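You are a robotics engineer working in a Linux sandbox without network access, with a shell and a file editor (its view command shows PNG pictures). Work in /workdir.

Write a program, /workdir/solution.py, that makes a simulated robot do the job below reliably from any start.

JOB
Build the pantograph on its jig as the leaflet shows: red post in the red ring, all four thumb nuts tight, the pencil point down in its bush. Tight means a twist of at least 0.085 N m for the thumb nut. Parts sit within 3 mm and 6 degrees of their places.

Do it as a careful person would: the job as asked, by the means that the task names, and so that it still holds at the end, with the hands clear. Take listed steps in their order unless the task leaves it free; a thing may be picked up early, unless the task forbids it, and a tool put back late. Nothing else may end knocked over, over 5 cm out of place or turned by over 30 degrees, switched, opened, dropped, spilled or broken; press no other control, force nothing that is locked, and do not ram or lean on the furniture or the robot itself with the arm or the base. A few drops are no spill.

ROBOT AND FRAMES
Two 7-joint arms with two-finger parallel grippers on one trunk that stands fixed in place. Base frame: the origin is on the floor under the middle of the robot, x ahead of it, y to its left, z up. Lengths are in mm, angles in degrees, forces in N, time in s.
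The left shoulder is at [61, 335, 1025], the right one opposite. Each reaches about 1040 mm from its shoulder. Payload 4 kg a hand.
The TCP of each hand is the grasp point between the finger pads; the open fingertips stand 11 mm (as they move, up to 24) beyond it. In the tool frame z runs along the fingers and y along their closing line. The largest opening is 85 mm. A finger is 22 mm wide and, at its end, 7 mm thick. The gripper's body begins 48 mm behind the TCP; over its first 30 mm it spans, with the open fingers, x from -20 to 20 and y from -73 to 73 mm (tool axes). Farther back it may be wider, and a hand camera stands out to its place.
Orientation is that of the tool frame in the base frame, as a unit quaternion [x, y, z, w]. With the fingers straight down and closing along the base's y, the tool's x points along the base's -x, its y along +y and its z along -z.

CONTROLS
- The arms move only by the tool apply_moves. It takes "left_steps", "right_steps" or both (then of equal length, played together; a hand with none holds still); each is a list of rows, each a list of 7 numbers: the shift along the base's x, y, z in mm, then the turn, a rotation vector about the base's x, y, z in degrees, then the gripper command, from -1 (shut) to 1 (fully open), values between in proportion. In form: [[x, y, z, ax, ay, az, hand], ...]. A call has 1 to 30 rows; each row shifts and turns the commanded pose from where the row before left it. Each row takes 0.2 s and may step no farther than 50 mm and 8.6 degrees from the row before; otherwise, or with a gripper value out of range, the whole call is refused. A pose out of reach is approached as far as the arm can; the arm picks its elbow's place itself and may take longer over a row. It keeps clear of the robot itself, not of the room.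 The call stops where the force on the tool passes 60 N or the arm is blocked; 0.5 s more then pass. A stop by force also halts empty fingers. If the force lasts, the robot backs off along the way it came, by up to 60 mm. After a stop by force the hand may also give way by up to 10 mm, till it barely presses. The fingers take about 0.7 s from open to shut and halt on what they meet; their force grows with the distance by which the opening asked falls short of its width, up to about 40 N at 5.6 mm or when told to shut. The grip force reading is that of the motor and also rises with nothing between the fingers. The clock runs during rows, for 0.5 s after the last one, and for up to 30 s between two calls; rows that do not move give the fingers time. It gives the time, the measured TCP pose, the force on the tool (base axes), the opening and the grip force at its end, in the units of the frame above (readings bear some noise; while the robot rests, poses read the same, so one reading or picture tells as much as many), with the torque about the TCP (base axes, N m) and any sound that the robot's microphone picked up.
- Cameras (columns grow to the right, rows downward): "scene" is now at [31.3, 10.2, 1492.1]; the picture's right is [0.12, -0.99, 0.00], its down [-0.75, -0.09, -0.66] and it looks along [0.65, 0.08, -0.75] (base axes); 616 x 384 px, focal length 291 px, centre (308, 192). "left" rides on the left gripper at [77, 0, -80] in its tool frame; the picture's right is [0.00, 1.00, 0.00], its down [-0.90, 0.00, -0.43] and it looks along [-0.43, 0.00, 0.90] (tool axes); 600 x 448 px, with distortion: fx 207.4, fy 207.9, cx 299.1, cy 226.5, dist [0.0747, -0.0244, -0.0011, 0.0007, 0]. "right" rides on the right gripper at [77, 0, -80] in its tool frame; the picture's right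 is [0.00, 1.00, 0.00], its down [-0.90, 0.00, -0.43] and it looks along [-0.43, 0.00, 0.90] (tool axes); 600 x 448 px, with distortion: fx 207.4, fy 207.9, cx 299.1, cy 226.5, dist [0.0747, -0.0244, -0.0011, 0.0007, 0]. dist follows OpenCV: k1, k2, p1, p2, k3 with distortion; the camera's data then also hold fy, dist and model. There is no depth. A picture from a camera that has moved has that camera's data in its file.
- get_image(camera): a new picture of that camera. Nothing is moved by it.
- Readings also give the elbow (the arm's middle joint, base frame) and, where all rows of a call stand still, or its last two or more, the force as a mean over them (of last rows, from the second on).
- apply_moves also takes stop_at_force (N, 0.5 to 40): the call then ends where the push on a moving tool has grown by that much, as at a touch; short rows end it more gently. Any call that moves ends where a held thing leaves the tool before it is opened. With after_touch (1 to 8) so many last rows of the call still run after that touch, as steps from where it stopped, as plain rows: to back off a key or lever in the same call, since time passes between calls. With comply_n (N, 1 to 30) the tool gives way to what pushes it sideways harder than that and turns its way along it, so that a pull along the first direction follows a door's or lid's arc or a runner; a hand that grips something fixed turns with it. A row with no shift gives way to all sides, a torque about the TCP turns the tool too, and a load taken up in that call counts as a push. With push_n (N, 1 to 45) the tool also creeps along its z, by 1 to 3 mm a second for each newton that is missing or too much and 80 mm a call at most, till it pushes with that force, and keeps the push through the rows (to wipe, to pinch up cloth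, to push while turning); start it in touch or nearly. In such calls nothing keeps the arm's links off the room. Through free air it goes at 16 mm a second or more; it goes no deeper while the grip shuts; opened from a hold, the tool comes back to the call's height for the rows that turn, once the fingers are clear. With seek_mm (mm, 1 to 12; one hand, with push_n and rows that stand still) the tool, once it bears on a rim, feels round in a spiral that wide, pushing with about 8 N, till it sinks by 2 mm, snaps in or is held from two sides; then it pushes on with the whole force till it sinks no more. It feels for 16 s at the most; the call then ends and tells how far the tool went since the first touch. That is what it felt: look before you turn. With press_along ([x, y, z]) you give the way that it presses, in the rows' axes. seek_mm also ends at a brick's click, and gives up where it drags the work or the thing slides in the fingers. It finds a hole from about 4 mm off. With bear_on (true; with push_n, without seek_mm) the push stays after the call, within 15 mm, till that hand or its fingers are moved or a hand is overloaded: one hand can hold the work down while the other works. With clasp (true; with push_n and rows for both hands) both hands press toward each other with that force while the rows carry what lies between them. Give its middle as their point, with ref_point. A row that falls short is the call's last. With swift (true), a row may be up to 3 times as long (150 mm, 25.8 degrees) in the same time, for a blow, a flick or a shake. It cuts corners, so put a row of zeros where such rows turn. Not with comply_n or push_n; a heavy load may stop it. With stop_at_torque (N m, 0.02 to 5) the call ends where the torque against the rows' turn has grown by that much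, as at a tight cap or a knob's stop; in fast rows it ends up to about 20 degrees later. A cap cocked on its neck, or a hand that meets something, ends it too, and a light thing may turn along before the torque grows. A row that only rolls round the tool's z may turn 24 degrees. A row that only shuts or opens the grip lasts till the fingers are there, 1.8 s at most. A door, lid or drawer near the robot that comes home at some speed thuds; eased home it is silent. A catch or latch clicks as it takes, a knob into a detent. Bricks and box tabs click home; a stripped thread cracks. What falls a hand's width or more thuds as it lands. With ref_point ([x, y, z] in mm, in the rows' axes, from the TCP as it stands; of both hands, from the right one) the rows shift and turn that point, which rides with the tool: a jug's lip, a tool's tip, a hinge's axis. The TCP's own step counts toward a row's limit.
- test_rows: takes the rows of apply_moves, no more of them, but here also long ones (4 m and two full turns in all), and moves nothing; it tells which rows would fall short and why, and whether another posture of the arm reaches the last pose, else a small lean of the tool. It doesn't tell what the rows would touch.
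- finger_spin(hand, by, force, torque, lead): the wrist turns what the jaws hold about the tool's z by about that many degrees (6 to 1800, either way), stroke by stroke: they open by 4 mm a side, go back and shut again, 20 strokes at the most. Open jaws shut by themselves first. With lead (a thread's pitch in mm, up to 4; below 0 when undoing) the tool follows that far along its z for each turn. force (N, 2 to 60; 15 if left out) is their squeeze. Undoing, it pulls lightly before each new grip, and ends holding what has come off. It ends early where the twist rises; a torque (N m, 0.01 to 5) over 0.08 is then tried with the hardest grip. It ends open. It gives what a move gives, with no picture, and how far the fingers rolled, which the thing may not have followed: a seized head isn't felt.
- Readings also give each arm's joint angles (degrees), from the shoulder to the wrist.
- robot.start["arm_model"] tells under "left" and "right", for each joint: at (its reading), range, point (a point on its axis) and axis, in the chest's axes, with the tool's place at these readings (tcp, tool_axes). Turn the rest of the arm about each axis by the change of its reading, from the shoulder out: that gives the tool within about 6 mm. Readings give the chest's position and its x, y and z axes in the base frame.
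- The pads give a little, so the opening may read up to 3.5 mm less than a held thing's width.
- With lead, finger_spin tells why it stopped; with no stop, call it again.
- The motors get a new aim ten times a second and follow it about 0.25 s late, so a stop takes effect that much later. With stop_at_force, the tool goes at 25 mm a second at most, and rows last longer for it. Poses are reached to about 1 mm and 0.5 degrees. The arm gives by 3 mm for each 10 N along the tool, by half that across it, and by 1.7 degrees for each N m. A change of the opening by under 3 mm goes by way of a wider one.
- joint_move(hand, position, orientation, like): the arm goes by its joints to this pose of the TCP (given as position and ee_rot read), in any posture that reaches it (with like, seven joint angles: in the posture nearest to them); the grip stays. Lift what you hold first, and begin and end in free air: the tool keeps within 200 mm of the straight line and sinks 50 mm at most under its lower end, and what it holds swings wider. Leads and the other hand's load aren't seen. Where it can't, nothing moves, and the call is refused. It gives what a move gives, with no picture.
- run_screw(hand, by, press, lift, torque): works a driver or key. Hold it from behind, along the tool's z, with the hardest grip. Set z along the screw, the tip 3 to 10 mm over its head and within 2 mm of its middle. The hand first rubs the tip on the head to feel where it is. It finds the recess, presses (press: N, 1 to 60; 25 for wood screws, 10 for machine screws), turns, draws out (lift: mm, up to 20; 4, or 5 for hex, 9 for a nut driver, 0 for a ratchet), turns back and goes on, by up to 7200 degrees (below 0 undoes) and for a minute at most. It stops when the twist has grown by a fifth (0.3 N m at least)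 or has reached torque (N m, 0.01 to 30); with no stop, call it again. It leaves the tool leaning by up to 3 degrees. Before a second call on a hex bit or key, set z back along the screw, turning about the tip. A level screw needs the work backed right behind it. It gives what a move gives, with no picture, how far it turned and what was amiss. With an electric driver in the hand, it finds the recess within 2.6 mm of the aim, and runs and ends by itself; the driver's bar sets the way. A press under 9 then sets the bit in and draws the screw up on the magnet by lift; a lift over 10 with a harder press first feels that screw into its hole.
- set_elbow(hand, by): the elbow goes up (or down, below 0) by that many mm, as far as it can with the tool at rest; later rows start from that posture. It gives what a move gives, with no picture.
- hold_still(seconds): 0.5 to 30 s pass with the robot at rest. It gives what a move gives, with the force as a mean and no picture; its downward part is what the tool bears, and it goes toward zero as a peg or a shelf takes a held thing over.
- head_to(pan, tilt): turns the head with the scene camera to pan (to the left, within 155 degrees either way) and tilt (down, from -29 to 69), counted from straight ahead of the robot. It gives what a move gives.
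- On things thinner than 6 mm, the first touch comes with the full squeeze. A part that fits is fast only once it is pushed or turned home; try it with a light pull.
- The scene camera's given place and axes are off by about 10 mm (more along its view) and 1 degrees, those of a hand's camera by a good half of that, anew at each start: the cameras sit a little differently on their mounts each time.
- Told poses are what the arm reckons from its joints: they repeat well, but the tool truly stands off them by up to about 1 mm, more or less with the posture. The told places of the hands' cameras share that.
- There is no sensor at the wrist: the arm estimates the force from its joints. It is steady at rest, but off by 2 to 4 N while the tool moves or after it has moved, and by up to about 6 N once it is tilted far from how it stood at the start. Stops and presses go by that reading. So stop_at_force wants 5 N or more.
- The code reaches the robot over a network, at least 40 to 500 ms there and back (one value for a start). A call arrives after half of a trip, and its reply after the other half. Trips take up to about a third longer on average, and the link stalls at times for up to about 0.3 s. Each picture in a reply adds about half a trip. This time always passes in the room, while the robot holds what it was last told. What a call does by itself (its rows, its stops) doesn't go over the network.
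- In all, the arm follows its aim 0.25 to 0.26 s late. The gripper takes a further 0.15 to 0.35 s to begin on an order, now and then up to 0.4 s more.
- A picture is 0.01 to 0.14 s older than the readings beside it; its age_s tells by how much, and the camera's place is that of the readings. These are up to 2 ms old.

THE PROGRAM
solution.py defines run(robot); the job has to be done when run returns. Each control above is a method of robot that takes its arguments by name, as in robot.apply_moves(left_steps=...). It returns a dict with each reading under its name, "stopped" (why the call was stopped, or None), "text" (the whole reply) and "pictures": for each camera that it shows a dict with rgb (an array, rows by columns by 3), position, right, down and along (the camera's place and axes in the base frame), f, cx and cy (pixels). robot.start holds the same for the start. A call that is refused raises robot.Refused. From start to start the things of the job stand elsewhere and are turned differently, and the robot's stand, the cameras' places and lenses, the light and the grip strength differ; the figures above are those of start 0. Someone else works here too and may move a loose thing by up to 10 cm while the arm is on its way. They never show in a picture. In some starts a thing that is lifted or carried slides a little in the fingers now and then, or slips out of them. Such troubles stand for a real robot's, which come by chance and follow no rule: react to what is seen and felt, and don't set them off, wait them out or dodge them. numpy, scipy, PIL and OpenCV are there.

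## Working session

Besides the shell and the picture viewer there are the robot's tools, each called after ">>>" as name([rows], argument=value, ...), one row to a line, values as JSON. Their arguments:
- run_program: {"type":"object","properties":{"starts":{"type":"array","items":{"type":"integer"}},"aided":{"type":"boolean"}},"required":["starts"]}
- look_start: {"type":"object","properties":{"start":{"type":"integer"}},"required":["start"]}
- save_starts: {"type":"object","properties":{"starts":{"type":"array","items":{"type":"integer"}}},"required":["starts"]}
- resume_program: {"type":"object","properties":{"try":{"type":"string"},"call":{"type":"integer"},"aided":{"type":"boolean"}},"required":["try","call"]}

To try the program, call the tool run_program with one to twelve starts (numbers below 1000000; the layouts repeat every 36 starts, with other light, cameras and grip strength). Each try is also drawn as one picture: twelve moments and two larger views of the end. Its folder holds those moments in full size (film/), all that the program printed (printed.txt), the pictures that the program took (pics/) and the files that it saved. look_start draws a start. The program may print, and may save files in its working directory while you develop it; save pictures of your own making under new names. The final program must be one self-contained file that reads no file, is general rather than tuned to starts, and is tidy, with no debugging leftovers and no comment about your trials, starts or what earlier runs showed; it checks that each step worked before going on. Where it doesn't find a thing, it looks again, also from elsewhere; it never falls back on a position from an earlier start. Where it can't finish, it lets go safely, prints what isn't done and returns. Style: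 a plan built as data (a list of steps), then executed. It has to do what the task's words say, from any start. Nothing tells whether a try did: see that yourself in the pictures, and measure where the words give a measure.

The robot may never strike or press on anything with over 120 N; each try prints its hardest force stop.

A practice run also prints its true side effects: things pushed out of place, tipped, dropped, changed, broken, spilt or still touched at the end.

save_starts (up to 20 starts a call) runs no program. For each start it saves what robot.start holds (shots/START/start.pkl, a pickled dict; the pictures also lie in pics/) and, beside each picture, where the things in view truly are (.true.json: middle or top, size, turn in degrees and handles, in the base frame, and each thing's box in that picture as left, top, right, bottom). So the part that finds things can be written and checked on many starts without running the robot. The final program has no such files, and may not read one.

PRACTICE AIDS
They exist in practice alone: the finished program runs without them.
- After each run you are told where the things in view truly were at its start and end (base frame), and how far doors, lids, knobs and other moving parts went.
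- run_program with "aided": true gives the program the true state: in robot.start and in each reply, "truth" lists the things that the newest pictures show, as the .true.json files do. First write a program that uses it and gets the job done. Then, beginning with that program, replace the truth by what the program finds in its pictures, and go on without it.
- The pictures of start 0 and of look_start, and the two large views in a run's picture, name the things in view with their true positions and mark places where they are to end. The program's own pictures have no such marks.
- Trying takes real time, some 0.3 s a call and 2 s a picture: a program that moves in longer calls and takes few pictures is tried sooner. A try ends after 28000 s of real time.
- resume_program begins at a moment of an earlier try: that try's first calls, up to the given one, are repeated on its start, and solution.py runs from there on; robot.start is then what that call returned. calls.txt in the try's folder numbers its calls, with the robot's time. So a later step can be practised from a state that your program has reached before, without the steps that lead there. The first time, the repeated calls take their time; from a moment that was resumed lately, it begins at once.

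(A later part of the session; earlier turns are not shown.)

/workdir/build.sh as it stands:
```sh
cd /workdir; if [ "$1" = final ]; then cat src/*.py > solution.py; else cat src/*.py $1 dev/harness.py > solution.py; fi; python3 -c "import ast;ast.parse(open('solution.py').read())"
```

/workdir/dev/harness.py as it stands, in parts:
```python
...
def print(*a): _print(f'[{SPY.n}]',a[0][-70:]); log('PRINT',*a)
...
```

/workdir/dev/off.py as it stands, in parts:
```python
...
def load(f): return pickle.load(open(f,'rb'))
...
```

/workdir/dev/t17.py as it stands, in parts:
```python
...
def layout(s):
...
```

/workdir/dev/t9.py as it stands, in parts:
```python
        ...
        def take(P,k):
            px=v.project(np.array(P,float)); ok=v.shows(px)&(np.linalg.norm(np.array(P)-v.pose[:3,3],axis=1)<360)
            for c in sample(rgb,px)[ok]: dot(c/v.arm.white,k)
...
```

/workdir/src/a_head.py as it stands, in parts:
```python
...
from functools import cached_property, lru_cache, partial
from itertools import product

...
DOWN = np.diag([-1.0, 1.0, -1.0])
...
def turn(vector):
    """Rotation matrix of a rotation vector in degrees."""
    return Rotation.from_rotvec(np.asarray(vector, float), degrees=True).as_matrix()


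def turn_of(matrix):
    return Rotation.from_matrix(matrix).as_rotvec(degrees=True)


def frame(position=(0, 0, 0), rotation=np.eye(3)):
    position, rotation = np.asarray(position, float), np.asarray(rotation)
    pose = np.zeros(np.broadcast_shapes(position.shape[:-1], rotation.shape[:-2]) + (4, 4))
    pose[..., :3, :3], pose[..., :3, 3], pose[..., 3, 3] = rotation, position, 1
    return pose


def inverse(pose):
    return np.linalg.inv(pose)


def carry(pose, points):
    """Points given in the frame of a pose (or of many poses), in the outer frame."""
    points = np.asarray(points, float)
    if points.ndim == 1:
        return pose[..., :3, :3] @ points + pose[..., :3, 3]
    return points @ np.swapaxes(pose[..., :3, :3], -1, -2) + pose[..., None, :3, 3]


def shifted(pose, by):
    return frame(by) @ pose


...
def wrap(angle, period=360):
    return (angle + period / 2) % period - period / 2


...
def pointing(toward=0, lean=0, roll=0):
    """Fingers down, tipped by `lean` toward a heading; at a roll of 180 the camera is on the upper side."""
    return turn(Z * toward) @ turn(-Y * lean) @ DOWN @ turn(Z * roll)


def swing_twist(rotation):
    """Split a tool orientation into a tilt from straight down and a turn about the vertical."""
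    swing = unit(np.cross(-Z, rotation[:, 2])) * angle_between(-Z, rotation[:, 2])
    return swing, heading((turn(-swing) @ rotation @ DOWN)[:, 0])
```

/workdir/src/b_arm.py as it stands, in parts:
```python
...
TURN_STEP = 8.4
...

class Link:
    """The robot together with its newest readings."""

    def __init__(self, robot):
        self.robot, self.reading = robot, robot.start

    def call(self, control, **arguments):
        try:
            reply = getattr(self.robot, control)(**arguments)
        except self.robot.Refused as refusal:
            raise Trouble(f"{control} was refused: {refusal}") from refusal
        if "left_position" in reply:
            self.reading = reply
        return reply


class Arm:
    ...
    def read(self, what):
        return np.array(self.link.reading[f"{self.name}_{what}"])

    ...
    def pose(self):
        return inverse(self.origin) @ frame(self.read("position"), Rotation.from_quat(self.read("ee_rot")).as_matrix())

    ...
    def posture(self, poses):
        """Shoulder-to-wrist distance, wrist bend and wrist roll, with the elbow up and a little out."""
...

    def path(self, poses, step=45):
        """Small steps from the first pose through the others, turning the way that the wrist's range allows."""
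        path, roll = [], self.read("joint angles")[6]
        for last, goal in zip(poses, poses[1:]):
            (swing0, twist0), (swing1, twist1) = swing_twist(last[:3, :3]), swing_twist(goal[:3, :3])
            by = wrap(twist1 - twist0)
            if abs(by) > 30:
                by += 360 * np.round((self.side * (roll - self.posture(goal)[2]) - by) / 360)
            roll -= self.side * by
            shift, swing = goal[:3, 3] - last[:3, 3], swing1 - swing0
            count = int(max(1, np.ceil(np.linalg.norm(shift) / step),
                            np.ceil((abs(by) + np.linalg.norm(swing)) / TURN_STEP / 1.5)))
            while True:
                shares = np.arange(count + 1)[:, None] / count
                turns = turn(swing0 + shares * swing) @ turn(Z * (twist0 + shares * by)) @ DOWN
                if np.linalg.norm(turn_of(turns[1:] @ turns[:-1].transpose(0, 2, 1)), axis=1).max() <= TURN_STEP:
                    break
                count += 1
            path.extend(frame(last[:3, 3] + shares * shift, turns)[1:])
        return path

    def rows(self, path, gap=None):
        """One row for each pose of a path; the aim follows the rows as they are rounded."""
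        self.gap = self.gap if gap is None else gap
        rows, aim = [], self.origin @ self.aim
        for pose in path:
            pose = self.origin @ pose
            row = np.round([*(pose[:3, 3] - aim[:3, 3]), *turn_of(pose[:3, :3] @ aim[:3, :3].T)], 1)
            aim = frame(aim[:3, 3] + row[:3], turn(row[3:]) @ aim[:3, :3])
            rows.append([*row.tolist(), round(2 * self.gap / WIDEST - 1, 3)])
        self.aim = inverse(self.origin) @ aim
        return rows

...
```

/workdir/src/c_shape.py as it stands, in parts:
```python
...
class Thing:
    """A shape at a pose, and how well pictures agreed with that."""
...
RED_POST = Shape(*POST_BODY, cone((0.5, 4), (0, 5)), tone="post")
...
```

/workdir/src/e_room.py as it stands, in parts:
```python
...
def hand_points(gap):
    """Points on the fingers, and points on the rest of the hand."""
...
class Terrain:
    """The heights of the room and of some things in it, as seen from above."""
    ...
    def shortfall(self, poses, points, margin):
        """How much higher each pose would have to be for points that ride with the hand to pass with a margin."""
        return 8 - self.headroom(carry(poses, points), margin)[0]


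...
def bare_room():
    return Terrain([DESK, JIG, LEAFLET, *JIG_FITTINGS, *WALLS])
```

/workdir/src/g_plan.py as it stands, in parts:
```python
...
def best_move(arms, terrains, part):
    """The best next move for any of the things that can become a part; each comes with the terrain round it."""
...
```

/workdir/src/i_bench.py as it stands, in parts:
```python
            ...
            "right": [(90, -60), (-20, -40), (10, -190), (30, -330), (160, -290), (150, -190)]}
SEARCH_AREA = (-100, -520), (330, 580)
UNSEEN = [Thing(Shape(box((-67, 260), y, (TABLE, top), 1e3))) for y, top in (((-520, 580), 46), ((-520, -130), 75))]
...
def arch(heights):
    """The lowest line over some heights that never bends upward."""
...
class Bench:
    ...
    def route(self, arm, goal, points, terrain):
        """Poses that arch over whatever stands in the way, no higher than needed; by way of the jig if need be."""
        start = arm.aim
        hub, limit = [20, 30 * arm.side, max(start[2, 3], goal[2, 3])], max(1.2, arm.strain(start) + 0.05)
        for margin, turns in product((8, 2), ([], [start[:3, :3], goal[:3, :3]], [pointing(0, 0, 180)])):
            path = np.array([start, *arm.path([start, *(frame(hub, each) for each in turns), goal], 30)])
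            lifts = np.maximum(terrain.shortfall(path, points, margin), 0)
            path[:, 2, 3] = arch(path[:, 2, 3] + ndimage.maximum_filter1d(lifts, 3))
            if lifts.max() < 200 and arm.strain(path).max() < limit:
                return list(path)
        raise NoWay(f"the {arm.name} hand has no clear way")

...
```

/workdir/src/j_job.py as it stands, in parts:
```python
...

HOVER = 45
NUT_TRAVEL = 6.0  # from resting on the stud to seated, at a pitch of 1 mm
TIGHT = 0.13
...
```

```bash
cd /workdir; cat > dev/u7.py <<'E'
__name__='x'
exec(open('dev/t17.py').read())
A,loose,o=layout(8); arms=list(A.values()); red=[t for t in loose if t.shape is RED_POST][0]
T=Terrain([u for u in loose if u is not red],bare_room())
m=best_move(arms,{red:T},Thing(RED_POST,frame([0,0,-14]))); arm=m.arm
start=red.pose@m.hold; goal=shifted(m.end@m.hold,Z*21); arm.link.reading=dict(arm.link.reading); arm.link.reading[arm.name+'_joint angles']=[0]*6+[arm.posture(start)[2]]
pts=np.vstack([*hand_points(14),carry(inverse(m.hold),RED_POST.cloud)])
hub=[20, 30 * arm.side, max(start[2, 3], goal[2, 3])]
for turns in ([], [start[:3, :3], goal[:3, :3]], [pointing(0, 0, 180)]):
    path = np.array([start, *arm.path([start, *(frame(hub, each) for each in turns), goal], 30)])
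    print(T.shortfall(path,pts,2).round(),'\n',np.array(arm.posture(path)).round())
E
python3 dev/u7.py
```

```text
[ 8.  8.  7.  7.  6.  6. 22. 24. 24. 23. 22. 21. 28. 31. 24. 17.  9.  6. 12. 11.  9. 18. 17.  4.  3.  2.  0. -1. -2. -4.] 
 [[492. 480. 468. 457. 447. 437. 428. 420. 413. 407. 402. 398. 395. 393. 392. 392. 394. 396. 400. 405. 410. 417. 424. 433. 442. 452. 463. 474. 486. 498.]
 [ 30.  26.  22.  18.  15.  11.   8.   7.   6.   8.  11.  14.  17.  20.  23.  26.  29.  32.  34.  37.  40.  42.  44.  47.  49.  51.  54.  56.  58.  60.]
 [115. 108. 102.  97.  93.  93.  98. 114. 139. 156. 162. 161. 158. 153. 147. 141. 134. 127. 119. 112. 105.  97.  90.  83.  75.  68.  61.  54.  47.  40.]]
[ 8.  5.  2. 19. 16. 25. 18.  5. 18. 15. -4. -8. -7. -6. -5. -5. -4. -4. -3. -3. -2. -2. -2. -1. -1. -1. -1. -1. -1. -1. -1. -1. -2. -2. -3. -3. -3. -3. -3. -3. -4. -4. -4.] 
 [[ 492.  485.  481.  478.  476.  477.  479.  483.  489.  496.  505.  515.  512.  508.  505.  502.  499.  496.  494.  491.  489.  487.  486.  484.  483.  482.  481.  481.  480.
   480.  481.  481.  482.  483.  484.  485.  487.  488.  491.  493.  495.  496.  498.]
 [  30.   27.   25.   23.   21.   20.   18.   17.   15.   14.   13.   13.   11.    9.    7.    6.    5.    6.    7.    9.   12.   14.   16.   19.   21.   23.   26.   28.   30.
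    33.   35.   37.   40.   42.   44.   47.   49.   51.   53.   55.   57.   59.   60.]
 [ 115.  115.  114.  113.  112.  110.  108.  105.  100.   95.   88.   80.   66.   50.   29.    1.  -34.  -67.  -93. -112. -127. -140. -152. -163. -173.  176.  167.  157.  148.
   138.  129.  120.  111.  102.   93.   84.   76.   67.   58.   49.   41.   40.   40.]]
[ 8.  7.  6. 25. 23. 33. 19. 13. 13. 26.  7.  4.  4.  3.  3.  3.  3.  3.  3.  3.  3.  3.  3.  2.  2.  2.  1.  0. -0. -1. -2. -2. -3. -3. -4.] 
 [[ 492.  489.  490.  496.  506.  520.  538.  559.  583.  610.  639.  670.  659.  649.  639.  629.  619.  610.  600.  591.  582.  574.  565.  557.  550.  543.  536.  529.  523.
   518.  513.  509.  505.  501.  498.]
 [  30.   27.   25.   24.   26.   29.   34.   40.   46.   53.   61.   70.   67.   64.   61.   58.   55.   53.   51.   49.   48.   47.   46.   45.   45.   46.   46.   47.   49.
    50.   52.   54.   56.   58.   60.]
 [ 115.   99.   79.   59.   38.   19.    4.  -10.  -21.  -31.  -40.  -47.  -58.  -68.  -79.  -90. -101. -113. -125. -137. -149. -162. -175.  172.  159.  146.  133.  121.  108.
    96.   84.   73.   61.   50.   40.]]
```

```bash
cd /workdir; python3 - <<'E'
import re
s=open('src/b_arm.py').read()
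a=s.index('    def path(self'); b=s.index('    def rows(self')
s=s[:a]+'''    def path(self, poses, step=45):
        """Small steps from the first pose through the others, turning the way that the wrist's range allows."""
        def widest_roll(way):
            return abs(self.posture(way)[2]).max()

        path = []
        for last, goal in zip(poses, poses[1:]):
            way = between(last, goal, step)
            if widest_roll(way) > 168:
                way = min(way, between(last, goal, step, long_way=True), key=widest_roll)
            path.extend(way[1:])
        return path

'''+s[b:]
s=s.replace('''class Link:''','''def between(start, goal, step, long_way=False):
    """Poses from one to another, in steps that a row can take."""
    (swing0, twist0), (swing1, twist1) = swing_twist(start[:3, :3]), swing_twist(goal[:3, :3])
    shift, swing, twist = goal[:3, 3] - start[:3, 3], swing1 - swing0, wrap(twist1 - twist0)
    twist -= np.copysign(360, twist) * long_way
    least = max(np.linalg.norm(shift) / step, (abs(twist) + np.linalg.norm(swing)) / TURN_STEP / 1.5, 1)
    for steps in count(int(np.ceil(least))):
        shares = np.arange(steps + 1)[:, None] / steps
        turns = turn(swing0 + shares * swing) @ turn(Z * (twist0 + shares * twist)) @ DOWN
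        if np.linalg.norm(turn_of(turns[1:] @ turns[:-1].transpose(0, 2, 1)), axis=1).max() <= TURN_STEP:
            return frame(start[:3, 3] + shares * shift, turns)


class Link:''')
open('src/b_arm.py','w').write(s)
def sub(f,a,b):
    s=open(f).read(); assert s.count(a)==1,(f,a,s.count(a)); open(f,'w').write(s.replace(a,b))
sub('src/a_head.py','from itertools import product','import itertools\nfrom itertools import product')
sub('src/b_arm.py','for steps in count(','for steps in itertools.count(')
sub('src/i_bench.py','''            path[:, 2, 3] = arch(''','''            lifts[0] = lifts[0] if lifts[0] < HIGHEST_LIFT else HOVER  # what leans on a wall may slide up it
            path[:, 2, 3] = arch(''')
sub('src/i_bench.py','lifts.max() < 200','lifts.max() < HIGHEST_LIFT')
sub('src/i_bench.py','SEARCH_AREA =','HOVER, HIGHEST_LIFT = 45, 200\nSEARCH_AREA =')
sub('src/j_job.py','HOVER = 45\n','')
E
(python3 dev/mock.py 4 8 0 1 2 3 7 9 10 11 13 14 15 16 18 19 & python3 dev/mock.py 20 21 22 25 26 27 28 29 30 31 32 33 34 35 23; wait) 2>&1 | cut -c1-300 | paste -sd' ' | sed 's/start/\nstart/g'
```

```text
Still running in the background as job /tmp/bash_jobs.1000/8ebc06a1de83 (pid 4455).
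```

```bash
cat /tmp/bash_jobs.1000/8ebc06a1de83/stdout /tmp/bash_jobs.1000/8ebc06a1de83/stderr | cut -c1-420
```

```text
start 20 The pantograph is built.    sim 943s calls 308 pics 88 strain 0.45 cpu 54 
start 4 The pantograph is built.    sim 830s calls 289 pics 88 strain 0.33 cpu 77 
start 21 The pantograph is built.    sim 944s calls 311 pics 88 strain 0.59 cpu 44 
start 8 The pantograph is built.    sim 814s calls 279 pics 86 strain 0.91 cpu 43 
start 22 The pantograph is built.    sim 924s calls 305 pics 88 strain 0.94 cpu 54 
start 0 The pantograph is built.    sim 970s calls 320 pics 90 strain 1.14 cpu 37 
start 25 The pantograph is built.    sim 920s calls 297 pics 86 strain 0.73 cpu 32 
start 1 The pantograph is built.    sim 935s calls 308 pics 88 strain 0.59 cpu 34 
start 26 The pantograph is built.    sim 916s calls 298 pics 86 strain 0.58 cpu 34 
start 2 The pantograph is built.    sim 891s calls 293 pics 86 strain 0.55 cpu 31 
start 27 The pantograph is built.    sim 893s calls 292 pics 86 strain 0.76 cpu 31 
start 3 The pantograph is built.    sim 949s calls 310 pics 91 strain 0.58 cpu 38 
start 28 The pantograph is built.    sim 950s calls 309 pics 88 strain 0.61 cpu 38 
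start 7 The pantograph is built.    sim 886s calls 292 pics 86 strain 0.55 cpu 31 
start 29 The pantograph is built.    sim 929s calls 299 pics 86 strain 0.58 cpu 40 
start 9 Trying to set the red post in the red ring: there is no room to grip the red post. The pantograph is built.    sim 928s calls 302 pics 97 strain 0.58 cpu 42 
start 30 The pantograph is built.    sim 907s calls 298 pics 86 strain 0.58 cpu 32 
start 10 The pantograph is built.    sim 937s calls 307 pics 88 strain 0.31 cpu 37 
start 31 The pantograph is built.    sim 805s calls 278 pics 86 strain 0.33 cpu 35 
start 11 The pantograph is built.    sim 929s calls 307 pics 88 strain 0.60 cpu 34 
start 32 The pantograph is built.    sim 946s calls 310 pics 88 strain 1.15 cpu 38 
start 13 The pantograph is built.    sim 935s calls 307 pics 88 strain 0.81 cpu 38 
start 33 The pantograph is built.    sim 932s calls 308 pics 88 strain 0.57 cpu 38 
start 14 The pantograph is built.    sim 913s calls 298 pics 86 strain 0.58 cpu 41 
start 15 The pantograph is built.    sim 819s calls 279 pics 86 strain 0.91 cpu 36 
start 34 The pantograph is built.    sim 831s calls 290 pics 88 strain 0.95 cpu 55 
start 16 The pantograph is built.    sim 938s calls 308 pics 88 strain 0.58 cpu 40 
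start 35 The pantograph is built.    sim 840s calls 292 pics 88 strain 0.95 cpu 50 
start 18 The pantograph is built.    sim 940s calls 310 pics 88 strain 0.60 cpu 47 
start 23 The pantograph is built.    sim 952s calls 309 pics 88 strain 1.04 cpu 43 
start 19 The pantograph is built.    sim 940s calls 307 pics 88 strain 1.08 cpu 44
```

```bash
cd /workdir; echo "SKIP=(10,11,12); PROBE=(1,2,4,5,7,9,13)" > dev/x.py; bash build.sh dev/x.py
```

```text
(no output)
```

>>> run_program(starts=[40,48,53,59,42,39,52,44,45,51], aided=true)

```text
start 40: the program ran to its end; ended at 725 s after 316 calls; force stops 0; side effects: none; picture: runs/017_start40/film.png
truly, at the start (base frame, mm): black post middle [555.0, -279.0, 758.0], turned -3.0 degrees; black post middle [666.0, -252.0, 758.0], turned -7.0 degrees; black post middle [704.0, -226.0, 758.0], turned 40.0 degrees; red tracer post middle [758.0, -260.0, 742.0], turned -169.0 degrees; plain long bar middle [615.0, 362.0, 752.0], turned -167.0 degrees; short bar middle [625.0, 317.0, 752.0], turned -167.0 degrees; short bar middle [636.0, 272.0, 752.0], turned -167.0 degrees; long bar with bush middle [612.0, 409.0, 759.0], turned -167.0 degrees; short yellow pencil middle [723.0, -138.0, 782.0], turned -90.0 degrees; thumb nut middle [524.0, -111.0, 761.0], turned -90.0 degrees; thumb nut middle [574.0, -111.0, 761.0], turned -90.0 degrees; thumb nut middle [624.0, -111.0, 761.0], turned -90.0 degrees; thumb nut middle [674.0, -111.0, 761.0], turned -90.0 degrees; fittings board middle [624.0, -136.0, 748.0], turned -90.0 degrees; bar rest middle [620.0, 340.0, 742.0], turned -77.0 degrees
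truly, at the end (base frame, mm): black post middle [698.0, 71.0, 762.0], turned 0.0 degrees; red tracer post middle [529.0, 71.0, 762.0], turned -93.0 degrees; plain long bar middle [614.0, 124.0, 766.0], turned 148.0 degrees; short bar middle [571.0, 45.0, 766.0], turned 148.0 degrees; short bar middle [571.0, 98.0, 772.0], turned -148.0 degrees; long bar with bush middle [613.0, 18.0, 779.0], turned -148.0 degrees; short yellow pencil middle [723.0, -138.0, 782.0], turned -90.0 degrees; thumb nut middle [529.0, 71.0, 782.0], turned -78.0 degrees; thumb nut middle [574.0, -111.0, 761.0], turned -90.0 degrees; thumb nut middle [624.0, -111.0, 761.0], turned -90.0 degrees; thumb nut middle [674.0, -111.0, 761.0], turned -90.0 degrees; fittings board middle [624.0, -136.0, 748.0], turned -90.0 degrees; bar rest middle [620.0, 340.0, 742.0], turned -77.0 degrees; leaflet middle [848.0, 106.0, 868.0], turned -90.0 degrees
[284] tight on the ring post: the thumb nut does not come tight on its seat.
[295] ut tight on the ring post: the left hand came to the end of its reach.
[298] ut tight on the ring post: the left hand came to the end of its reach.
[301] ut tight on the ring post: the left hand came to the end of its reach.
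[304] ut tight on the ring post: the left hand came to the end of its reach.
[307] ut tight on the ring post: the left hand came to the end of its reach.
[310] ut tight on the ring post: the left hand came to the end of its reach.
[313] ut tight on the ring post: the left hand came to the end of its reach.
[316] Taking the hands away: the left hand came to the end of its reach.
[316] mb nut tight on the ring post; set the pencil in the bush, point down.

start 48: the program ran to its end; ended at 60 s after 43 calls; force stops 0; side effects: none; picture: runs/017_start48/film.png
truly, at the start (base frame, mm): black post middle [586.0, -302.0, 758.0], turned -130.0 degrees; black post middle [527.0, -290.0, 758.0], turned -176.0 degrees; black post middle [493.0, -80.0, 758.0], turned -73.0 degrees; red tracer post middle [706.0, -267.0, 742.0], turned 74.0 degrees; plain long bar middle [623.0, 311.0, 752.0], turned -165.0 degrees; short bar middle [635.0, 266.0, 752.0], turned -165.0 degrees; short bar middle [647.0, 222.0, 752.0], turned -165.0 degrees; long bar with bush middle [619.0, 357.0, 759.0], turned -165.0 degrees; short yellow pencil middle [723.0, -208.0, 782.0], turned -90.0 degrees; thumb nut middle [524.0, -181.0, 761.0], turned -90.0 degrees; thumb nut middle [574.0, -181.0, 761.0], turned -90.0 degrees; thumb nut middle [624.0, -181.0, 761.0], turned -90.0 degrees; thumb nut middle [674.0, -181.0, 761.0], turned -90.0 degrees; fittings board middle [624.0, -206.0, 748.0], turned -90.0 degrees; bar rest middle [629.0, 288.0, 742.0], turned -75.0 degrees
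truly, at the end (base frame, mm): black post middle [586.0, -302.0, 758.0], turned -130.0 degrees; black post middle [527.0, -290.0, 758.0], turned -176.0 degrees; black post middle [493.0, -80.0, 758.0], turned -73.0 degrees; red tracer post middle [706.0, -267.0, 742.0], turned 74.0 degrees; plain long bar middle [623.0, 311.0, 752.0], turned -165.0 degrees; short bar middle [635.0, 266.0, 752.0], turned -165.0 degrees; short bar middle [647.0, 222.0, 752.0], turned -165.0 degrees; long bar with bush middle [619.0, 357.0, 759.0], turned -165.0 degrees; short yellow pencil middle [723.0, -208.0, 782.0], turned -90.0 degrees; thumb nut middle [524.0, -181.0, 761.0], turned -90.0 degrees; thumb nut middle [574.0, -181.0, 761.0], turned -90.0 degrees; thumb nut middle [624.0, -181.0, 761.0], turned -90.0 degrees; thumb nut middle [674.0, -181.0, 761.0], turned -90.0 degrees; bar rest middle [629.0, 288.0, 742.0], turned -75.0 degrees; fittings board middle [624.0, -206.0, 748.0], turned -90.0 degrees
[1] Trying to find the jig: the right hand came to the end of its reach.
[22] Trying to find the jig: the right hand came to the end of its reach.
[25] Trying to find the jig: the right hand came to the end of its reach.
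[28] Trying to find the jig: the right hand came to the end of its reach.
[31] Trying to find the jig: the right hand came to the end of its reach.
[34] Trying to find the jig: the right hand came to the end of its reach.
[37] Trying to find the jig: the right hand came to the end of its reach.
[40] Trying to find the jig: the right hand came to the end of its reach.
[43] Taking the hands away: the right hand came to the end of its reach.
[43] mb nut tight on the ring post; set the pencil in the bush, point down.

start 53: the program ran to its end; ended at 956 s after 449 calls; force stops 0; side effects: none; picture: runs/017_start53/film.png
truly, at the start (base frame, mm): black post middle [682.0, -239.0, 758.0], turned 111.0 degrees; black post middle [734.0, -249.0, 758.0], turned 121.0 degrees; black post middle [508.0, 248.0, 758.0], turned -4.0 degrees; red tracer post middle [764.0, -155.0, 742.0], turned -64.0 degrees; plain long bar middle [623.0, 362.0, 752.0], turned 177.0 degrees; short bar middle [621.0, 316.0, 752.0], turned 177.0 degrees; short bar middle [618.0, 270.0, 752.0], turned 177.0 degrees; long bar with bush middle [634.0, 408.0, 759.0], turned 177.0 degrees; short yellow pencil middle [723.0, -138.0, 782.0], turned -90.0 degrees; thumb nut middle [524.0, -111.0, 761.0], turned -90.0 degrees; thumb nut middle [574.0, -111.0, 761.0], turned -90.0 degrees; thumb nut middle [624.0, -111.0, 761.0], turned -90.0 degrees; thumb nut middle [674.0, -111.0, 761.0], turned -90.0 degrees; fittings board middle [624.0, -136.0, 748.0], turned -90.0 degrees; bar rest middle [622.0, 339.0, 742.0], turned -93.0 degrees
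truly, at the end (base frame, mm): black post middle [614.0, 124.0, 762.0], turned 90.0 degrees; black post middle [614.0, 18.0, 762.0], turned -180.0 degrees; black post middle [698.0, 71.0, 762.0], turned 0.0 degrees; red tracer post middle [529.0, 71.0, 762.0], turned -3.0 degrees; plain long bar middle [614.0, 124.0, 766.0], turned 148.0 degrees; short bar middle [571.0, 45.0, 766.0], turned 148.0 degrees; short bar middle [572.0, 97.0, 772.0], turned -148.0 degrees; long bar with bush middle [613.0, 18.0, 779.0], turned -148.0 degrees; short yellow pencil middle [528.0, -35.0, 795.0], turned -62.0 degrees; thumb nut middle [524.0, -111.0, 761.0], turned -90.0 degrees; thumb nut middle [529.0, 71.0, 782.0], turned -91.0 degrees; thumb nut middle [624.0, -111.0, 761.0], turned -90.0 degrees; thumb nut middle [674.0, -111.0, 761.0], turned -90.0 degrees; bar rest middle [622.0, 339.0, 742.0], turned -93.0 degrees; fittings board middle [624.0, -136.0, 748.0], turned -90.0 degrees
[307]  pencil in the bush, point down: the pencil does not sit in its place.
[334] set the pencil in the bush, point down: no loose pencil is to be seen.
[361] set the pencil in the bush, point down: no loose pencil is to be seen.
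[388] set the pencil in the bush, point down: no loose pencil is to be seen.
[415] set the pencil in the bush, point down: no loose pencil is to be seen.
[442] set the pencil in the bush, point down: no loose pencil is to be seen.
[449] The pantograph is built.

start 59: the program ran to its end; ended at 873 s after 321 calls; force stops 0; side effects: none; picture: runs/017_start59/film.png
truly, at the start (base frame, mm): black post middle [631.0, -249.0, 758.0], turned 147.0 degrees; black post middle [733.0, -274.0, 758.0], turned -173.0 degrees; black post middle [561.0, -86.0, 758.0], turned 35.0 degrees; red tracer post middle [809.0, -264.0, 742.0], turned 174.0 degrees; plain long bar middle [701.0, 384.0, 752.0], turned -169.0 degrees; short bar middle [710.0, 339.0, 752.0], turned -169.0 degrees; short bar middle [719.0, 293.0, 752.0], turned -169.0 degrees; long bar with bush middle [700.0, 430.0, 759.0], turned -169.0 degrees; short yellow pencil middle [787.0, -195.0, 782.0], turned -108.0 degrees; thumb nut middle [607.0, -107.0, 761.0], turned -108.0 degrees; thumb nut middle [654.0, -122.0, 761.0], turned -108.0 degrees; thumb nut middle [702.0, -138.0, 761.0], turned -108.0 degrees; thumb nut middle [749.0, -154.0, 761.0], turned -108.0 degrees; fittings board middle [694.0, -162.0, 748.0], turned -108.0 degrees; bar rest middle [706.0, 361.0, 742.0], turned -79.0 degrees; leaflet middle [919.0, 106.0, 868.0], turned -90.0 degrees
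truly, at the end (base frame, mm): black post middle [684.0, 124.0, 762.0], turned 90.0 degrees; black post middle [685.0, 19.0, 762.0], turned -90.0 degrees; red tracer post middle [600.0, 71.0, 762.0], turned -93.0 degrees; plain long bar middle [684.0, 125.0, 766.0], turned 148.0 degrees; short bar middle [642.0, 45.0, 766.0], turned 149.0 degrees; short bar middle [642.0, 98.0, 772.0], turned -147.0 degrees; long bar with bush middle [685.0, 18.0, 779.0], turned -148.0 degrees; short yellow pencil middle [600.0, -36.0, 795.0], turned -77.0 degrees; thumb nut middle [607.0, -107.0, 761.0], turned -108.0 degrees; thumb nut middle [600.0, 71.0, 782.0], turned -94.0 degrees; thumb nut middle [702.0, -138.0, 761.0], turned -108.0 degrees; thumb nut middle [749.0, -154.0, 761.0], turned -108.0 degrees; bar rest middle [706.0, 361.0, 742.0], turned -79.0 degrees
[321] The pantograph is built.

start 42: the program ran to its end; ended at 62 s after 43 calls; force stops 0; side effects: none; picture: runs/017_start42/film.png
truly, at the start (base frame, mm): black post middle [743.0, -437.0, 758.0], turned -3.0 degrees; black post middle [686.0, -352.0, 742.0], turned -86.0 degrees; black post middle [621.0, 117.0, 758.0], turned -54.0 degrees; red tracer post middle [699.0, -362.0, 746.0], turned -38.0 degrees; plain long bar middle [672.0, 243.0, 752.0], turned -163.0 degrees; short bar middle [685.0, 199.0, 752.0], turned -163.0 degrees; short bar middle [698.0, 155.0, 752.0], turned -163.0 degrees; long bar with bush middle [667.0, 289.0, 759.0], turned -163.0 degrees; short yellow pencil middle [793.0, -279.0, 782.0], turned -90.0 degrees; thumb nut middle [595.0, -252.0, 761.0], turned -90.0 degrees; thumb nut middle [645.0, -252.0, 761.0], turned -90.0 degrees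; thumb nut middle [695.0, -252.0, 761.0], turned -90.0 degrees; thumb nut middle [745.0, -252.0, 761.0], turned -90.0 degrees; fittings board middle [695.0, -277.0, 748.0], turned -90.0 degrees
truly, at the end (base frame, mm): black post middle [743.0, -437.0, 758.0], turned -3.0 degrees; black post middle [686.0, -352.0, 742.0], turned -86.0 degrees; black post middle [621.0, 117.0, 758.0], turned -54.0 degrees; red tracer post middle [699.0, -362.0, 746.0], turned -38.0 degrees; plain long bar middle [672.0, 243.0, 752.0], turned -163.0 degrees; short bar middle [685.0, 199.0, 752.0], turned -163.0 degrees; short bar middle [698.0, 155.0, 752.0], turned -163.0 degrees; long bar with bush middle [667.0, 289.0, 759.0], turned -163.0 degrees; short yellow pencil middle [793.0, -279.0, 782.0], turned -90.0 degrees; thumb nut middle [595.0, -252.0, 761.0], turned -90.0 degrees; thumb nut middle [645.0, -252.0, 761.0], turned -90.0 degrees; thumb nut middle [695.0, -252.0, 761.0], turned -90.0 degrees; thumb nut middle [745.0, -252.0, 761.0], turned -90.0 degrees; fittings board middle [695.0, -277.0, 748.0], turned -90.0 degrees; bar rest middle [679.0, 221.0, 742.0], turned -73.0 degrees
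[1] Trying to find the jig: the right hand came to the end of its reach.
[22] Trying to find the jig: the right hand came to the end of its reach.
[25] Trying to find the jig: the right hand came to the end of its reach.
[28] Trying to find the jig: the right hand came to the end of its reach.
[31] Trying to find the jig: the right hand came to the end of its reach.
[34] Trying to find the jig: the right hand came to the end of its reach.
[37] Trying to find the jig: the right hand came to the end of its reach.
[40] Trying to find the jig: the right hand came to the end of its reach.
[43] Taking the hands away: the right hand came to the end of its reach.
[43] mb nut tight on the ring post; set the pencil in the bush, point down.

start 39: the program ran to its end; ended at 1092 s after 475 calls; force stops 0; side effects: none; picture: runs/017_start39/film.png
truly, at the start (base frame, mm): black post middle [677.0, -78.0, 752.0], turned 169.0 degrees; black post middle [738.0, -289.0, 758.0], turned -128.0 degrees; black post middle [686.0, -239.0, 758.0], turned 175.0 degrees; red tracer post middle [613.0, -292.0, 742.0], turned -171.0 degrees; plain long bar middle [696.0, 388.0, 752.0], turned -173.0 degrees; short bar middle [702.0, 342.0, 752.0], turned -173.0 degrees; short bar middle [708.0, 297.0, 752.0], turned -173.0 degrees; long bar with bush middle [698.0, 434.0, 759.0], turned -173.0 degrees; short yellow pencil middle [784.0, -145.0, 782.0], turned -96.0 degrees; thumb nut middle [589.0, -97.0, 761.0], turned -96.0 degrees; thumb nut middle [639.0, -103.0, 761.0], turned -96.0 degrees; thumb nut middle [689.0, -108.0, 761.0], turned -96.0 degrees; thumb nut middle [738.0, -113.0, 761.0], turned -96.0 degrees; fittings board middle [686.0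, -133.0, 748.0], turned -96.0 degrees
truly, at the end (base frame, mm): black post middle [684.0, 18.0, 762.0], turned -90.0 degrees; black post middle [684.0, 124.0, 762.0], turned -90.0 degrees; black post middle [769.0, 71.0, 762.0], turned -180.0 degrees; red tracer post middle [600.0, 71.0, 762.0], turned 177.0 degrees; plain long bar middle [684.0, 124.0, 766.0], turned 148.0 degrees; short bar middle [641.0, 45.0, 766.0], turned 148.0 degrees; short bar middle [642.0, 98.0, 772.0], turned -148.0 degrees; long bar with bush middle [685.0, 18.0, 779.0], turned -148.0 degrees; thumb nut middle [589.0, -97.0, 761.0], turned -96.0 degrees; thumb nut middle [639.0, -103.0, 761.0], turned -96.0 degrees; thumb nut middle [600.0, 71.0, 782.0], turned -86.0 degrees; bar rest middle [699.0, 365.0, 742.0], turned -83.0 degrees
[138] ck post in the right pocket: the black post is no longer where it was.
[172] t a black post in the right pocket: no loose black post is to be seen.
[205] t a black post in the right pocket: no loose black post is to be seen.
[240] ck post in the right pocket: the black post is no longer where it was.
[276] ck post in the right pocket: the black post is no longer where it was.
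[475] The pantograph is built.

start 52: the program ran to its end; ended at 1064 s after 480 calls; force stops 0; side effects: none; picture: runs/017_start52/film.png
truly, at the start (base frame, mm): black post middle [595.0, -273.0, 758.0], turned 43.0 degrees; black post middle [800.0, -228.0, 758.0], turned -130.0 degrees; black post middle [546.0, -215.0, 758.0], turned -91.0 degrees; red tracer post middle [760.0, -228.0, 742.0], turned 148.0 degrees; plain long bar middle [667.0, 355.0, 752.0], turned -158.0 degrees; short bar middle [684.0, 312.0, 752.0], turned -158.0 degrees; short bar middle [701.0, 269.0, 752.0], turned -158.0 degrees; long bar with bush middle [657.0, 400.0, 759.0], turned -158.0 degrees; short yellow pencil middle [793.0, -138.0, 782.0], turned -90.0 degrees; thumb nut middle [594.0, -111.0, 761.0], turned -90.0 degrees; thumb nut middle [644.0, -111.0, 761.0], turned -90.0 degrees; thumb nut middle [694.0, -111.0, 761.0], turned -90.0 degrees; thumb nut middle [744.0, -111.0, 761.0], turned -90.0 degrees; bar rest middle [675.0, 333.0, 742.0], turned -68.0 degrees; fittings board middle [694.0, -136.0, 748.0], turned -90.0 degrees; leaflet middle [919.0, 106.0, 868.0], turned -90.0 degrees
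truly, at the end (base frame, mm): black post middle [684.0, 124.0, 762.0], turned 0.0 degrees; black post middle [684.0, 19.0, 762.0], turned 0.0 degrees; black post middle [769.0, 72.0, 762.0], turned 0.0 degrees; plain long bar middle [684.0, 124.0, 766.0], turned 148.0 degrees; short bar middle [642.0, 45.0, 766.0], turned 148.0 degrees; short bar middle [642.0, 98.0, 772.0], turned -148.0 degrees; long bar with bush middle [685.0, 19.0, 779.0], turned -148.0 degrees; thumb nut middle [594.0, -111.0, 761.0], turned -90.0 degrees; thumb nut middle [644.0, -111.0, 761.0], turned -90.0 degrees; thumb nut middle [600.0, 71.0, 782.0], turned -72.0 degrees; thumb nut middle [744.0, -111.0, 761.0], turned -90.0 degrees; bar rest middle [675.0, 333.0, 742.0], turned -68.0 degrees
[288]  pencil in the bush, point down: the pencil does not sit in its place.
[315] set the pencil in the bush, point down: no loose pencil is to be seen.
[342] set the pencil in the bush, point down: no loose pencil is to be seen.
[369] set the pencil in the bush, point down: no loose pencil is to be seen.
[396] set the pencil in the bush, point down: no loose pencil is to be seen.
[423] set the pencil in the bush, point down: no loose pencil is to be seen.
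[450] set the pencil in the bush, point down: no loose pencil is to be seen.
[477] set the pencil in the bush, point down: no loose pencil is to be seen.
[480] Not done: set the pencil in the bush, point down.

start 44: the program ran to its end; ended at 718 s after 300 calls; force stops 0; side effects: none; picture: runs/017_start44/film.png
truly, at the start (base frame, mm): black post middle [775.0, -196.0, 758.0], turned 65.0 degrees; black post middle [678.0, -41.0, 758.0], turned -111.0 degrees; black post middle [747.0, -177.0, 758.0], turned 132.0 degrees; red tracer post middle [612.0, -230.0, 742.0], turned 160.0 degrees; plain long bar middle [654.0, 408.0, 752.0], turned 160.0 degrees; short bar middle [638.0, 365.0, 752.0], turned 160.0 degrees; short bar middle [622.0, 322.0, 752.0], turned 160.0 degrees; long bar with bush middle [678.0, 449.0, 759.0], turned 160.0 degrees; short yellow pencil middle [758.0, -102.0, 782.0], turned -90.0 degrees; thumb nut middle [559.0, -75.0, 761.0], turned -90.0 degrees; thumb nut middle [609.0, -75.0, 761.0], turned -90.0 degrees; thumb nut middle [659.0, -75.0, 761.0], turned -90.0 degrees; thumb nut middle [709.0, -75.0, 761.0], turned -90.0 degrees; bar rest middle [646.0, 387.0, 742.0], turned -110.0 degrees; fittings board middle [659.0, -100.0, 748.0], turned -90.0 degrees; leaflet middle [884.0, 142.0, 868.0], turned -90.0 degrees
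truly, at the end (base frame, mm): black post middle [649.0, 160.0, 762.0], turned 90.0 degrees; black post middle [649.0, 53.0, 762.0], turned -90.0 degrees; black post middle [733.0, 106.0, 762.0], turned 90.0 degrees; red tracer post middle [564.0, 107.0, 762.0], turned -93.0 degrees; plain long bar middle [649.0, 159.0, 766.0], turned 148.0 degrees; short bar middle [607.0, 134.0, 772.0], turned -148.0 degrees; short bar middle [606.0, 80.0, 766.0], turned 147.0 degrees; long bar with bush middle [649.0, 54.0, 779.0], turned -148.0 degrees; thumb nut middle [564.0, 107.0, 782.0], turned -93.0 degrees; thumb nut middle [609.0, -75.0, 761.0], turned -90.0 degrees; thumb nut middle [659.0, -75.0, 761.0], turned -90.0 degrees; bar rest middle [646.0, 387.0, 742.0], turned -110.0 degrees
[293]  pencil in the bush, point down: the pencil does not sit in its place.
[300] The pantograph is built.

start 45: the program ran to its end; ended at 676 s after 318 calls; force stops 0; side effects: none; picture: runs/017_start45/film.png
truly, at the start (base frame, mm): black post middle [567.0, -221.0, 758.0], turned 25.0 degrees; black post middle [697.0, -240.0, 758.0], turned -137.0 degrees; black post middle [654.0, -259.0, 758.0], turned -58.0 degrees; red tracer post middle [682.0, -70.0, 749.0], turned 64.0 degrees; plain long bar middle [685.0, 372.0, 752.0], turned 163.0 degrees; short bar middle [671.0, 328.0, 752.0], turned 163.0 degrees; short bar middle [658.0, 284.0, 752.0], turned 163.0 degrees; long bar with bush middle [706.0, 414.0, 759.0], turned 163.0 degrees; short yellow pencil middle [793.0, -138.0, 782.0], turned -90.0 degrees; thumb nut middle [594.0, -111.0, 761.0], turned -90.0 degrees; thumb nut middle [644.0, -111.0, 761.0], turned -90.0 degrees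; thumb nut middle [694.0, -111.0, 761.0], turned -90.0 degrees; thumb nut middle [744.0, -111.0, 761.0], turned -90.0 degrees; bar rest middle [678.0, 350.0, 742.0], turned -107.0 degrees; fittings board middle [694.0, -136.0, 748.0], turned -90.0 degrees
truly, at the end (base frame, mm): black post middle [769.0, 71.0, 762.0], turned 90.0 degrees; black post middle [684.0, 18.0, 762.0], turned 180.0 degrees; black post middle [684.0, 124.0, 762.0], turned -90.0 degrees; red tracer post middle [600.0, 71.0, 762.0], turned -93.0 degrees; plain long bar middle [684.0, 124.0, 766.0], turned 148.0 degrees; short bar middle [642.0, 97.0, 772.0], turned -148.0 degrees; short bar middle [641.0, 44.0, 766.0], turned 148.0 degrees; long bar with bush middle [684.0, 18.0, 779.0], turned -148.0 degrees; thumb nut middle [594.0, -111.0, 761.0], turned -90.0 degrees; thumb nut middle [644.0, -111.0, 761.0], turned -90.0 degrees; thumb nut middle [600.0, 71.0, 782.0], turned -78.0 degrees; bar rest middle [678.0, 350.0, 742.0], turned -107.0 degrees
[75]  the red post in the red ring: the red post is no longer where it was.
[318] The pantograph is built.

start 51: the program ran to its end; ended at 643 s after 300 calls; force stops 0; side effects: none; picture: runs/017_start51/film.png
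truly, at the start (base frame, mm): black post middle [616.0, -215.0, 742.0], turned 33.0 degrees; black post middle [722.0, -254.0, 758.0], turned 107.0 degrees; black post middle [532.0, -26.0, 758.0], turned -136.0 degrees; red tracer post middle [569.0, -228.0, 742.0], turned -2.0 degrees; plain long bar middle [649.0, 375.0, 752.0], turned -180.0 degrees; short bar middle [649.0, 329.0, 752.0], turned -180.0 degrees; short bar middle [649.0, 283.0, 752.0], turned -180.0 degrees; long bar with bush middle [613.0, 493.0, 745.0], turned 45.0 degrees; short yellow pencil middle [758.0, -102.0, 782.0], turned -90.0 degrees; thumb nut middle [559.0, -75.0, 761.0], turned -90.0 degrees; thumb nut middle [609.0, -75.0, 761.0], turned -90.0 degrees; thumb nut middle [659.0, -75.0, 761.0], turned -90.0 degrees; thumb nut middle [709.0, -75.0, 761.0], turned -90.0 degrees; bar rest middle [649.0, 352.0, 742.0], turned -90.0 degrees; fittings board middle [659.0, -100.0, 748.0], turned -90.0 degrees; leaflet middle [884.0, 142.0, 868.0], turned -90.0 degrees
truly, at the end (base frame, mm): black post middle [733.0, 106.0, 762.0], turned 0.0 degrees; red tracer post middle [564.0, 107.0, 762.0], turned -179.0 degrees; plain long bar middle [649.0, 159.0, 766.0], turned 148.0 degrees; short bar middle [607.0, 80.0, 766.0], turned 148.0 degrees; short bar middle [606.0, 133.0, 772.0], turned -148.0 degrees; long bar with bush middle [650.0, 54.0, 779.0], turned -129.0 degrees; short yellow pencil middle [758.0, -102.0, 782.0], turned -90.0 degrees; thumb nut middle [564.0, 107.0, 788.0], turned -155.0 degrees; thumb nut middle [609.0, -75.0, 761.0], turned -90.0 degrees; thumb nut middle [659.0, -75.0, 761.0], turned -90.0 degrees; thumb nut middle [709.0, -75.0, 761.0], turned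 -90.0 degrees; fittings board middle [659.0, -100.0, 748.0], turned -90.0 degrees; bar rest middle [649.0, 352.0, 742.0], turned -90.0 degrees; leaflet middle [884.0, 142.0, 868.0], turned -90.0 degrees
[204]  the right post: the long bar with the bush is no longer where it was.
[264] crew a thumb nut tight on the ring post: the thumb nut does not go in.
[279] ut tight on the ring post: the left hand came to the end of its reach.
[282] ut tight on the ring post: the left hand came to the end of its reach.
[285] ut tight on the ring post: the left hand came to the end of its reach.
[288] ut tight on the ring post: the left hand came to the end of its reach.
[291] ut tight on the ring post: the left hand came to the end of its reach.
[294] ut tight on the ring post: the left hand came to the end of its reach.
[297] ut tight on the ring post: the left hand came to the end of its reach.
[300] Taking the hands away: the left hand came to the end of its reach.
[300] mb nut tight on the ring post; set the pencil in the bush, point down.
```

```bash
cd /workdir; head -4 runs/017_start48/log.txt | cut -c1-420; python3 - <<'E'
import pickle,re
for s in (48,42,40,51):
    r=pickle.load(open(f'/workdir/runs/017_start{s}/rec.pkl','rb'))
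    print('==',s,r['start']['right_joint angles'],r['start']['right_position'],r['start']['right_ee_rot'])
    k=[i for i,(c,kw,L) in enumerate(r['rec']) if 'out of reach' in L.get('text','')][0]
    for i in range(max(0,k-7),k+1):
        c,kw,L=r['rec'][i]
        if 'left_position' not in L: continue
        h='left' if 'left_steps' in kw else 'right'
        print(i+1,h,len(kw.get(h+'_steps',[])),L[h+'_position'],L[h+'_joint angles'],L[h+'_elbow'],[l for l in L['text'].split('\n') if 'reach' in l])
print(r['start']['arm_model']['left']['range'])
E
```

```text
TASK 0 find the jig 
  #1 apply r t2.8 T2 [431.1, -396.4, 1009.8] sw -0.1 -0.1 tw -77.7 F [1.6, 1.8, 2.6] Tz -0.03 w 85.3 0.0 j7 -175.4 right hand out of reach, approached as far as the arm can: row 11 (row 11: joint 6, 7 at its end (1 is at the shoulder); short by 5.0 mm and 8.0 degre
PRINT Trying to find the jig: the right hand came to the end of its reach.
  #2 apply l t3.6 T3 [448.2, 103.8, 1055.2] sw 0.0 -0.0 tw 0.1 F [1.6, 1.0, -1.2] Tz -0.04 w 85.3 0.2 j7 142.9
== 48 [36.3, 29.3, 69.8, 88.5, -27.6, 81.5, -144.7] [493.2, -387.0, 1030.7] [-0.001, 1.0, -0.001, 0.001]
1 right 15 [431.1, -396.4, 1009.8] [35.0, 67.9, 126.4, 101.7, -57.2, 117.4, -175.4] [390.1, -118.1, 1179.0] ['right hand out of reach, approached as far as the arm can: row 11 (row 11: joint 6, 7 at its end (1 is at the shoulder); short by 5.0 mm and 8.0 degrees)']
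== 42 [46.3, 30.0, 82.6, 103.4, -30.9, 74.8, -135.8] [438.1, -387.6, 990.5] [0.0, 1.0, 0.0, 0.0]
1 right 15 [410.8, -396.5, 996.3] [35.0, 69.9, 128.7, 106.7, -55.9, 117.4, -175.5] [393.9, -115.0, 1164.9] ['right hand out of reach, approached as far as the arm can: row 11 (row 11: joint 6, 7 at its end (1 is at the shoulder); short by 1.0 mm and 5.0 degrees)']
== 40 [-19.5, 27.3, -49.2, 86.8, 20.9, 75.5, 148.2] [490.6, -233.3, 1014.8] [0.0, 1.0, 0.001, -0.001]
289 left 9 [487.4, 194.6, 845.2] [59.0, 45.5, 66.6, 109.6, -53.7, 56.5, 49.6] [225.0, 74.2, 1315.2] []
291 left 24 [528.2, 71.5, 827.4] [39.7, 44.0, 18.7, 85.4, -16.0, 53.5, 163.9] [289.1, 147.0, 1326.1] []
293 left 1 [528.6, 71.2, 827.7] [38.9, 43.8, 17.2, 85.3, -14.7, 53.2, 162.9] [291.0, 151.0, 1327.0] []
294 left 6 [528.5, 71.3, 803.2] [36.2, 45.7, 12.7, 86.1, -11.8, 49.7, 160.6] [306.9, 156.0, 1318.1] []
295 left 10 [528.7, 70.7, 804.7] [-5.1, 84.2, -95.7, 84.4, 84.7, 96.0, 175.3] [475.0, 379.0, 1073.8] ['left hand out of reach, approached as far as the arm can: row 5 (row 5: joint 7 at its end (1 is at the shoulder); short by 0.0 mm and 17.0 degrees)']
== 51 [-32.2, 30.5, -68.9, 84.7, 28.5, 84.1, 143.2] [478.3, -256.5, 1051.2] [-0.001, 1.0, -0.001, 0.0]
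272 right 10 [525.9, 178.4, 836.5] [38.5, 54.2, -19.8, 64.8, 21.6, 49.6, -13.2] [329.1, -122.9, 1273.1] []
274 right 23 [400.8, -399.4, 1003.1] [-33.8, 9.7, -25.6, 105.2, 4.5, 65.9, 66.8] [114.0, -373.1, 1440.0] []
275 left 19 [563.6, 105.6, 826.6] [29.8, 45.1, 10.3, 81.5, -8.6, 54.1, 162.1] [322.2, 186.0, 1321.0] []
277 left 1 [563.4, 106.4, 827.2] [29.1, 45.0, 9.8, 81.6, -8.9, 54.2, 162.7] [323.0, 189.9, 1320.9] []
278 left 6 [563.5, 106.4, 802.8] [27.5, 47.0, 6.7, 82.5, -6.6, 50.9, 160.9] [336.0, 193.0, 1311.0] []
279 left 10 [563.3, 106.6, 803.4] [-7.4, 89.9, -104.0, 80.8, 92.2, 103.8, 175.3] [476.0, 397.0, 1031.0] ['left hand out of reach, approached as far as the arm can: row 5 (row 5: joint 7 at its end (1 is at the shoulder); short by 0.0 mm and 23.0 degrees)']
[[-175.0, 175.0], [-126.0, 126.0], [-175.0, 175.0], [2.0, 145.0], [-175.0, 175.0], [-117.0, 117.0], [-175.0, 175.0]]
```

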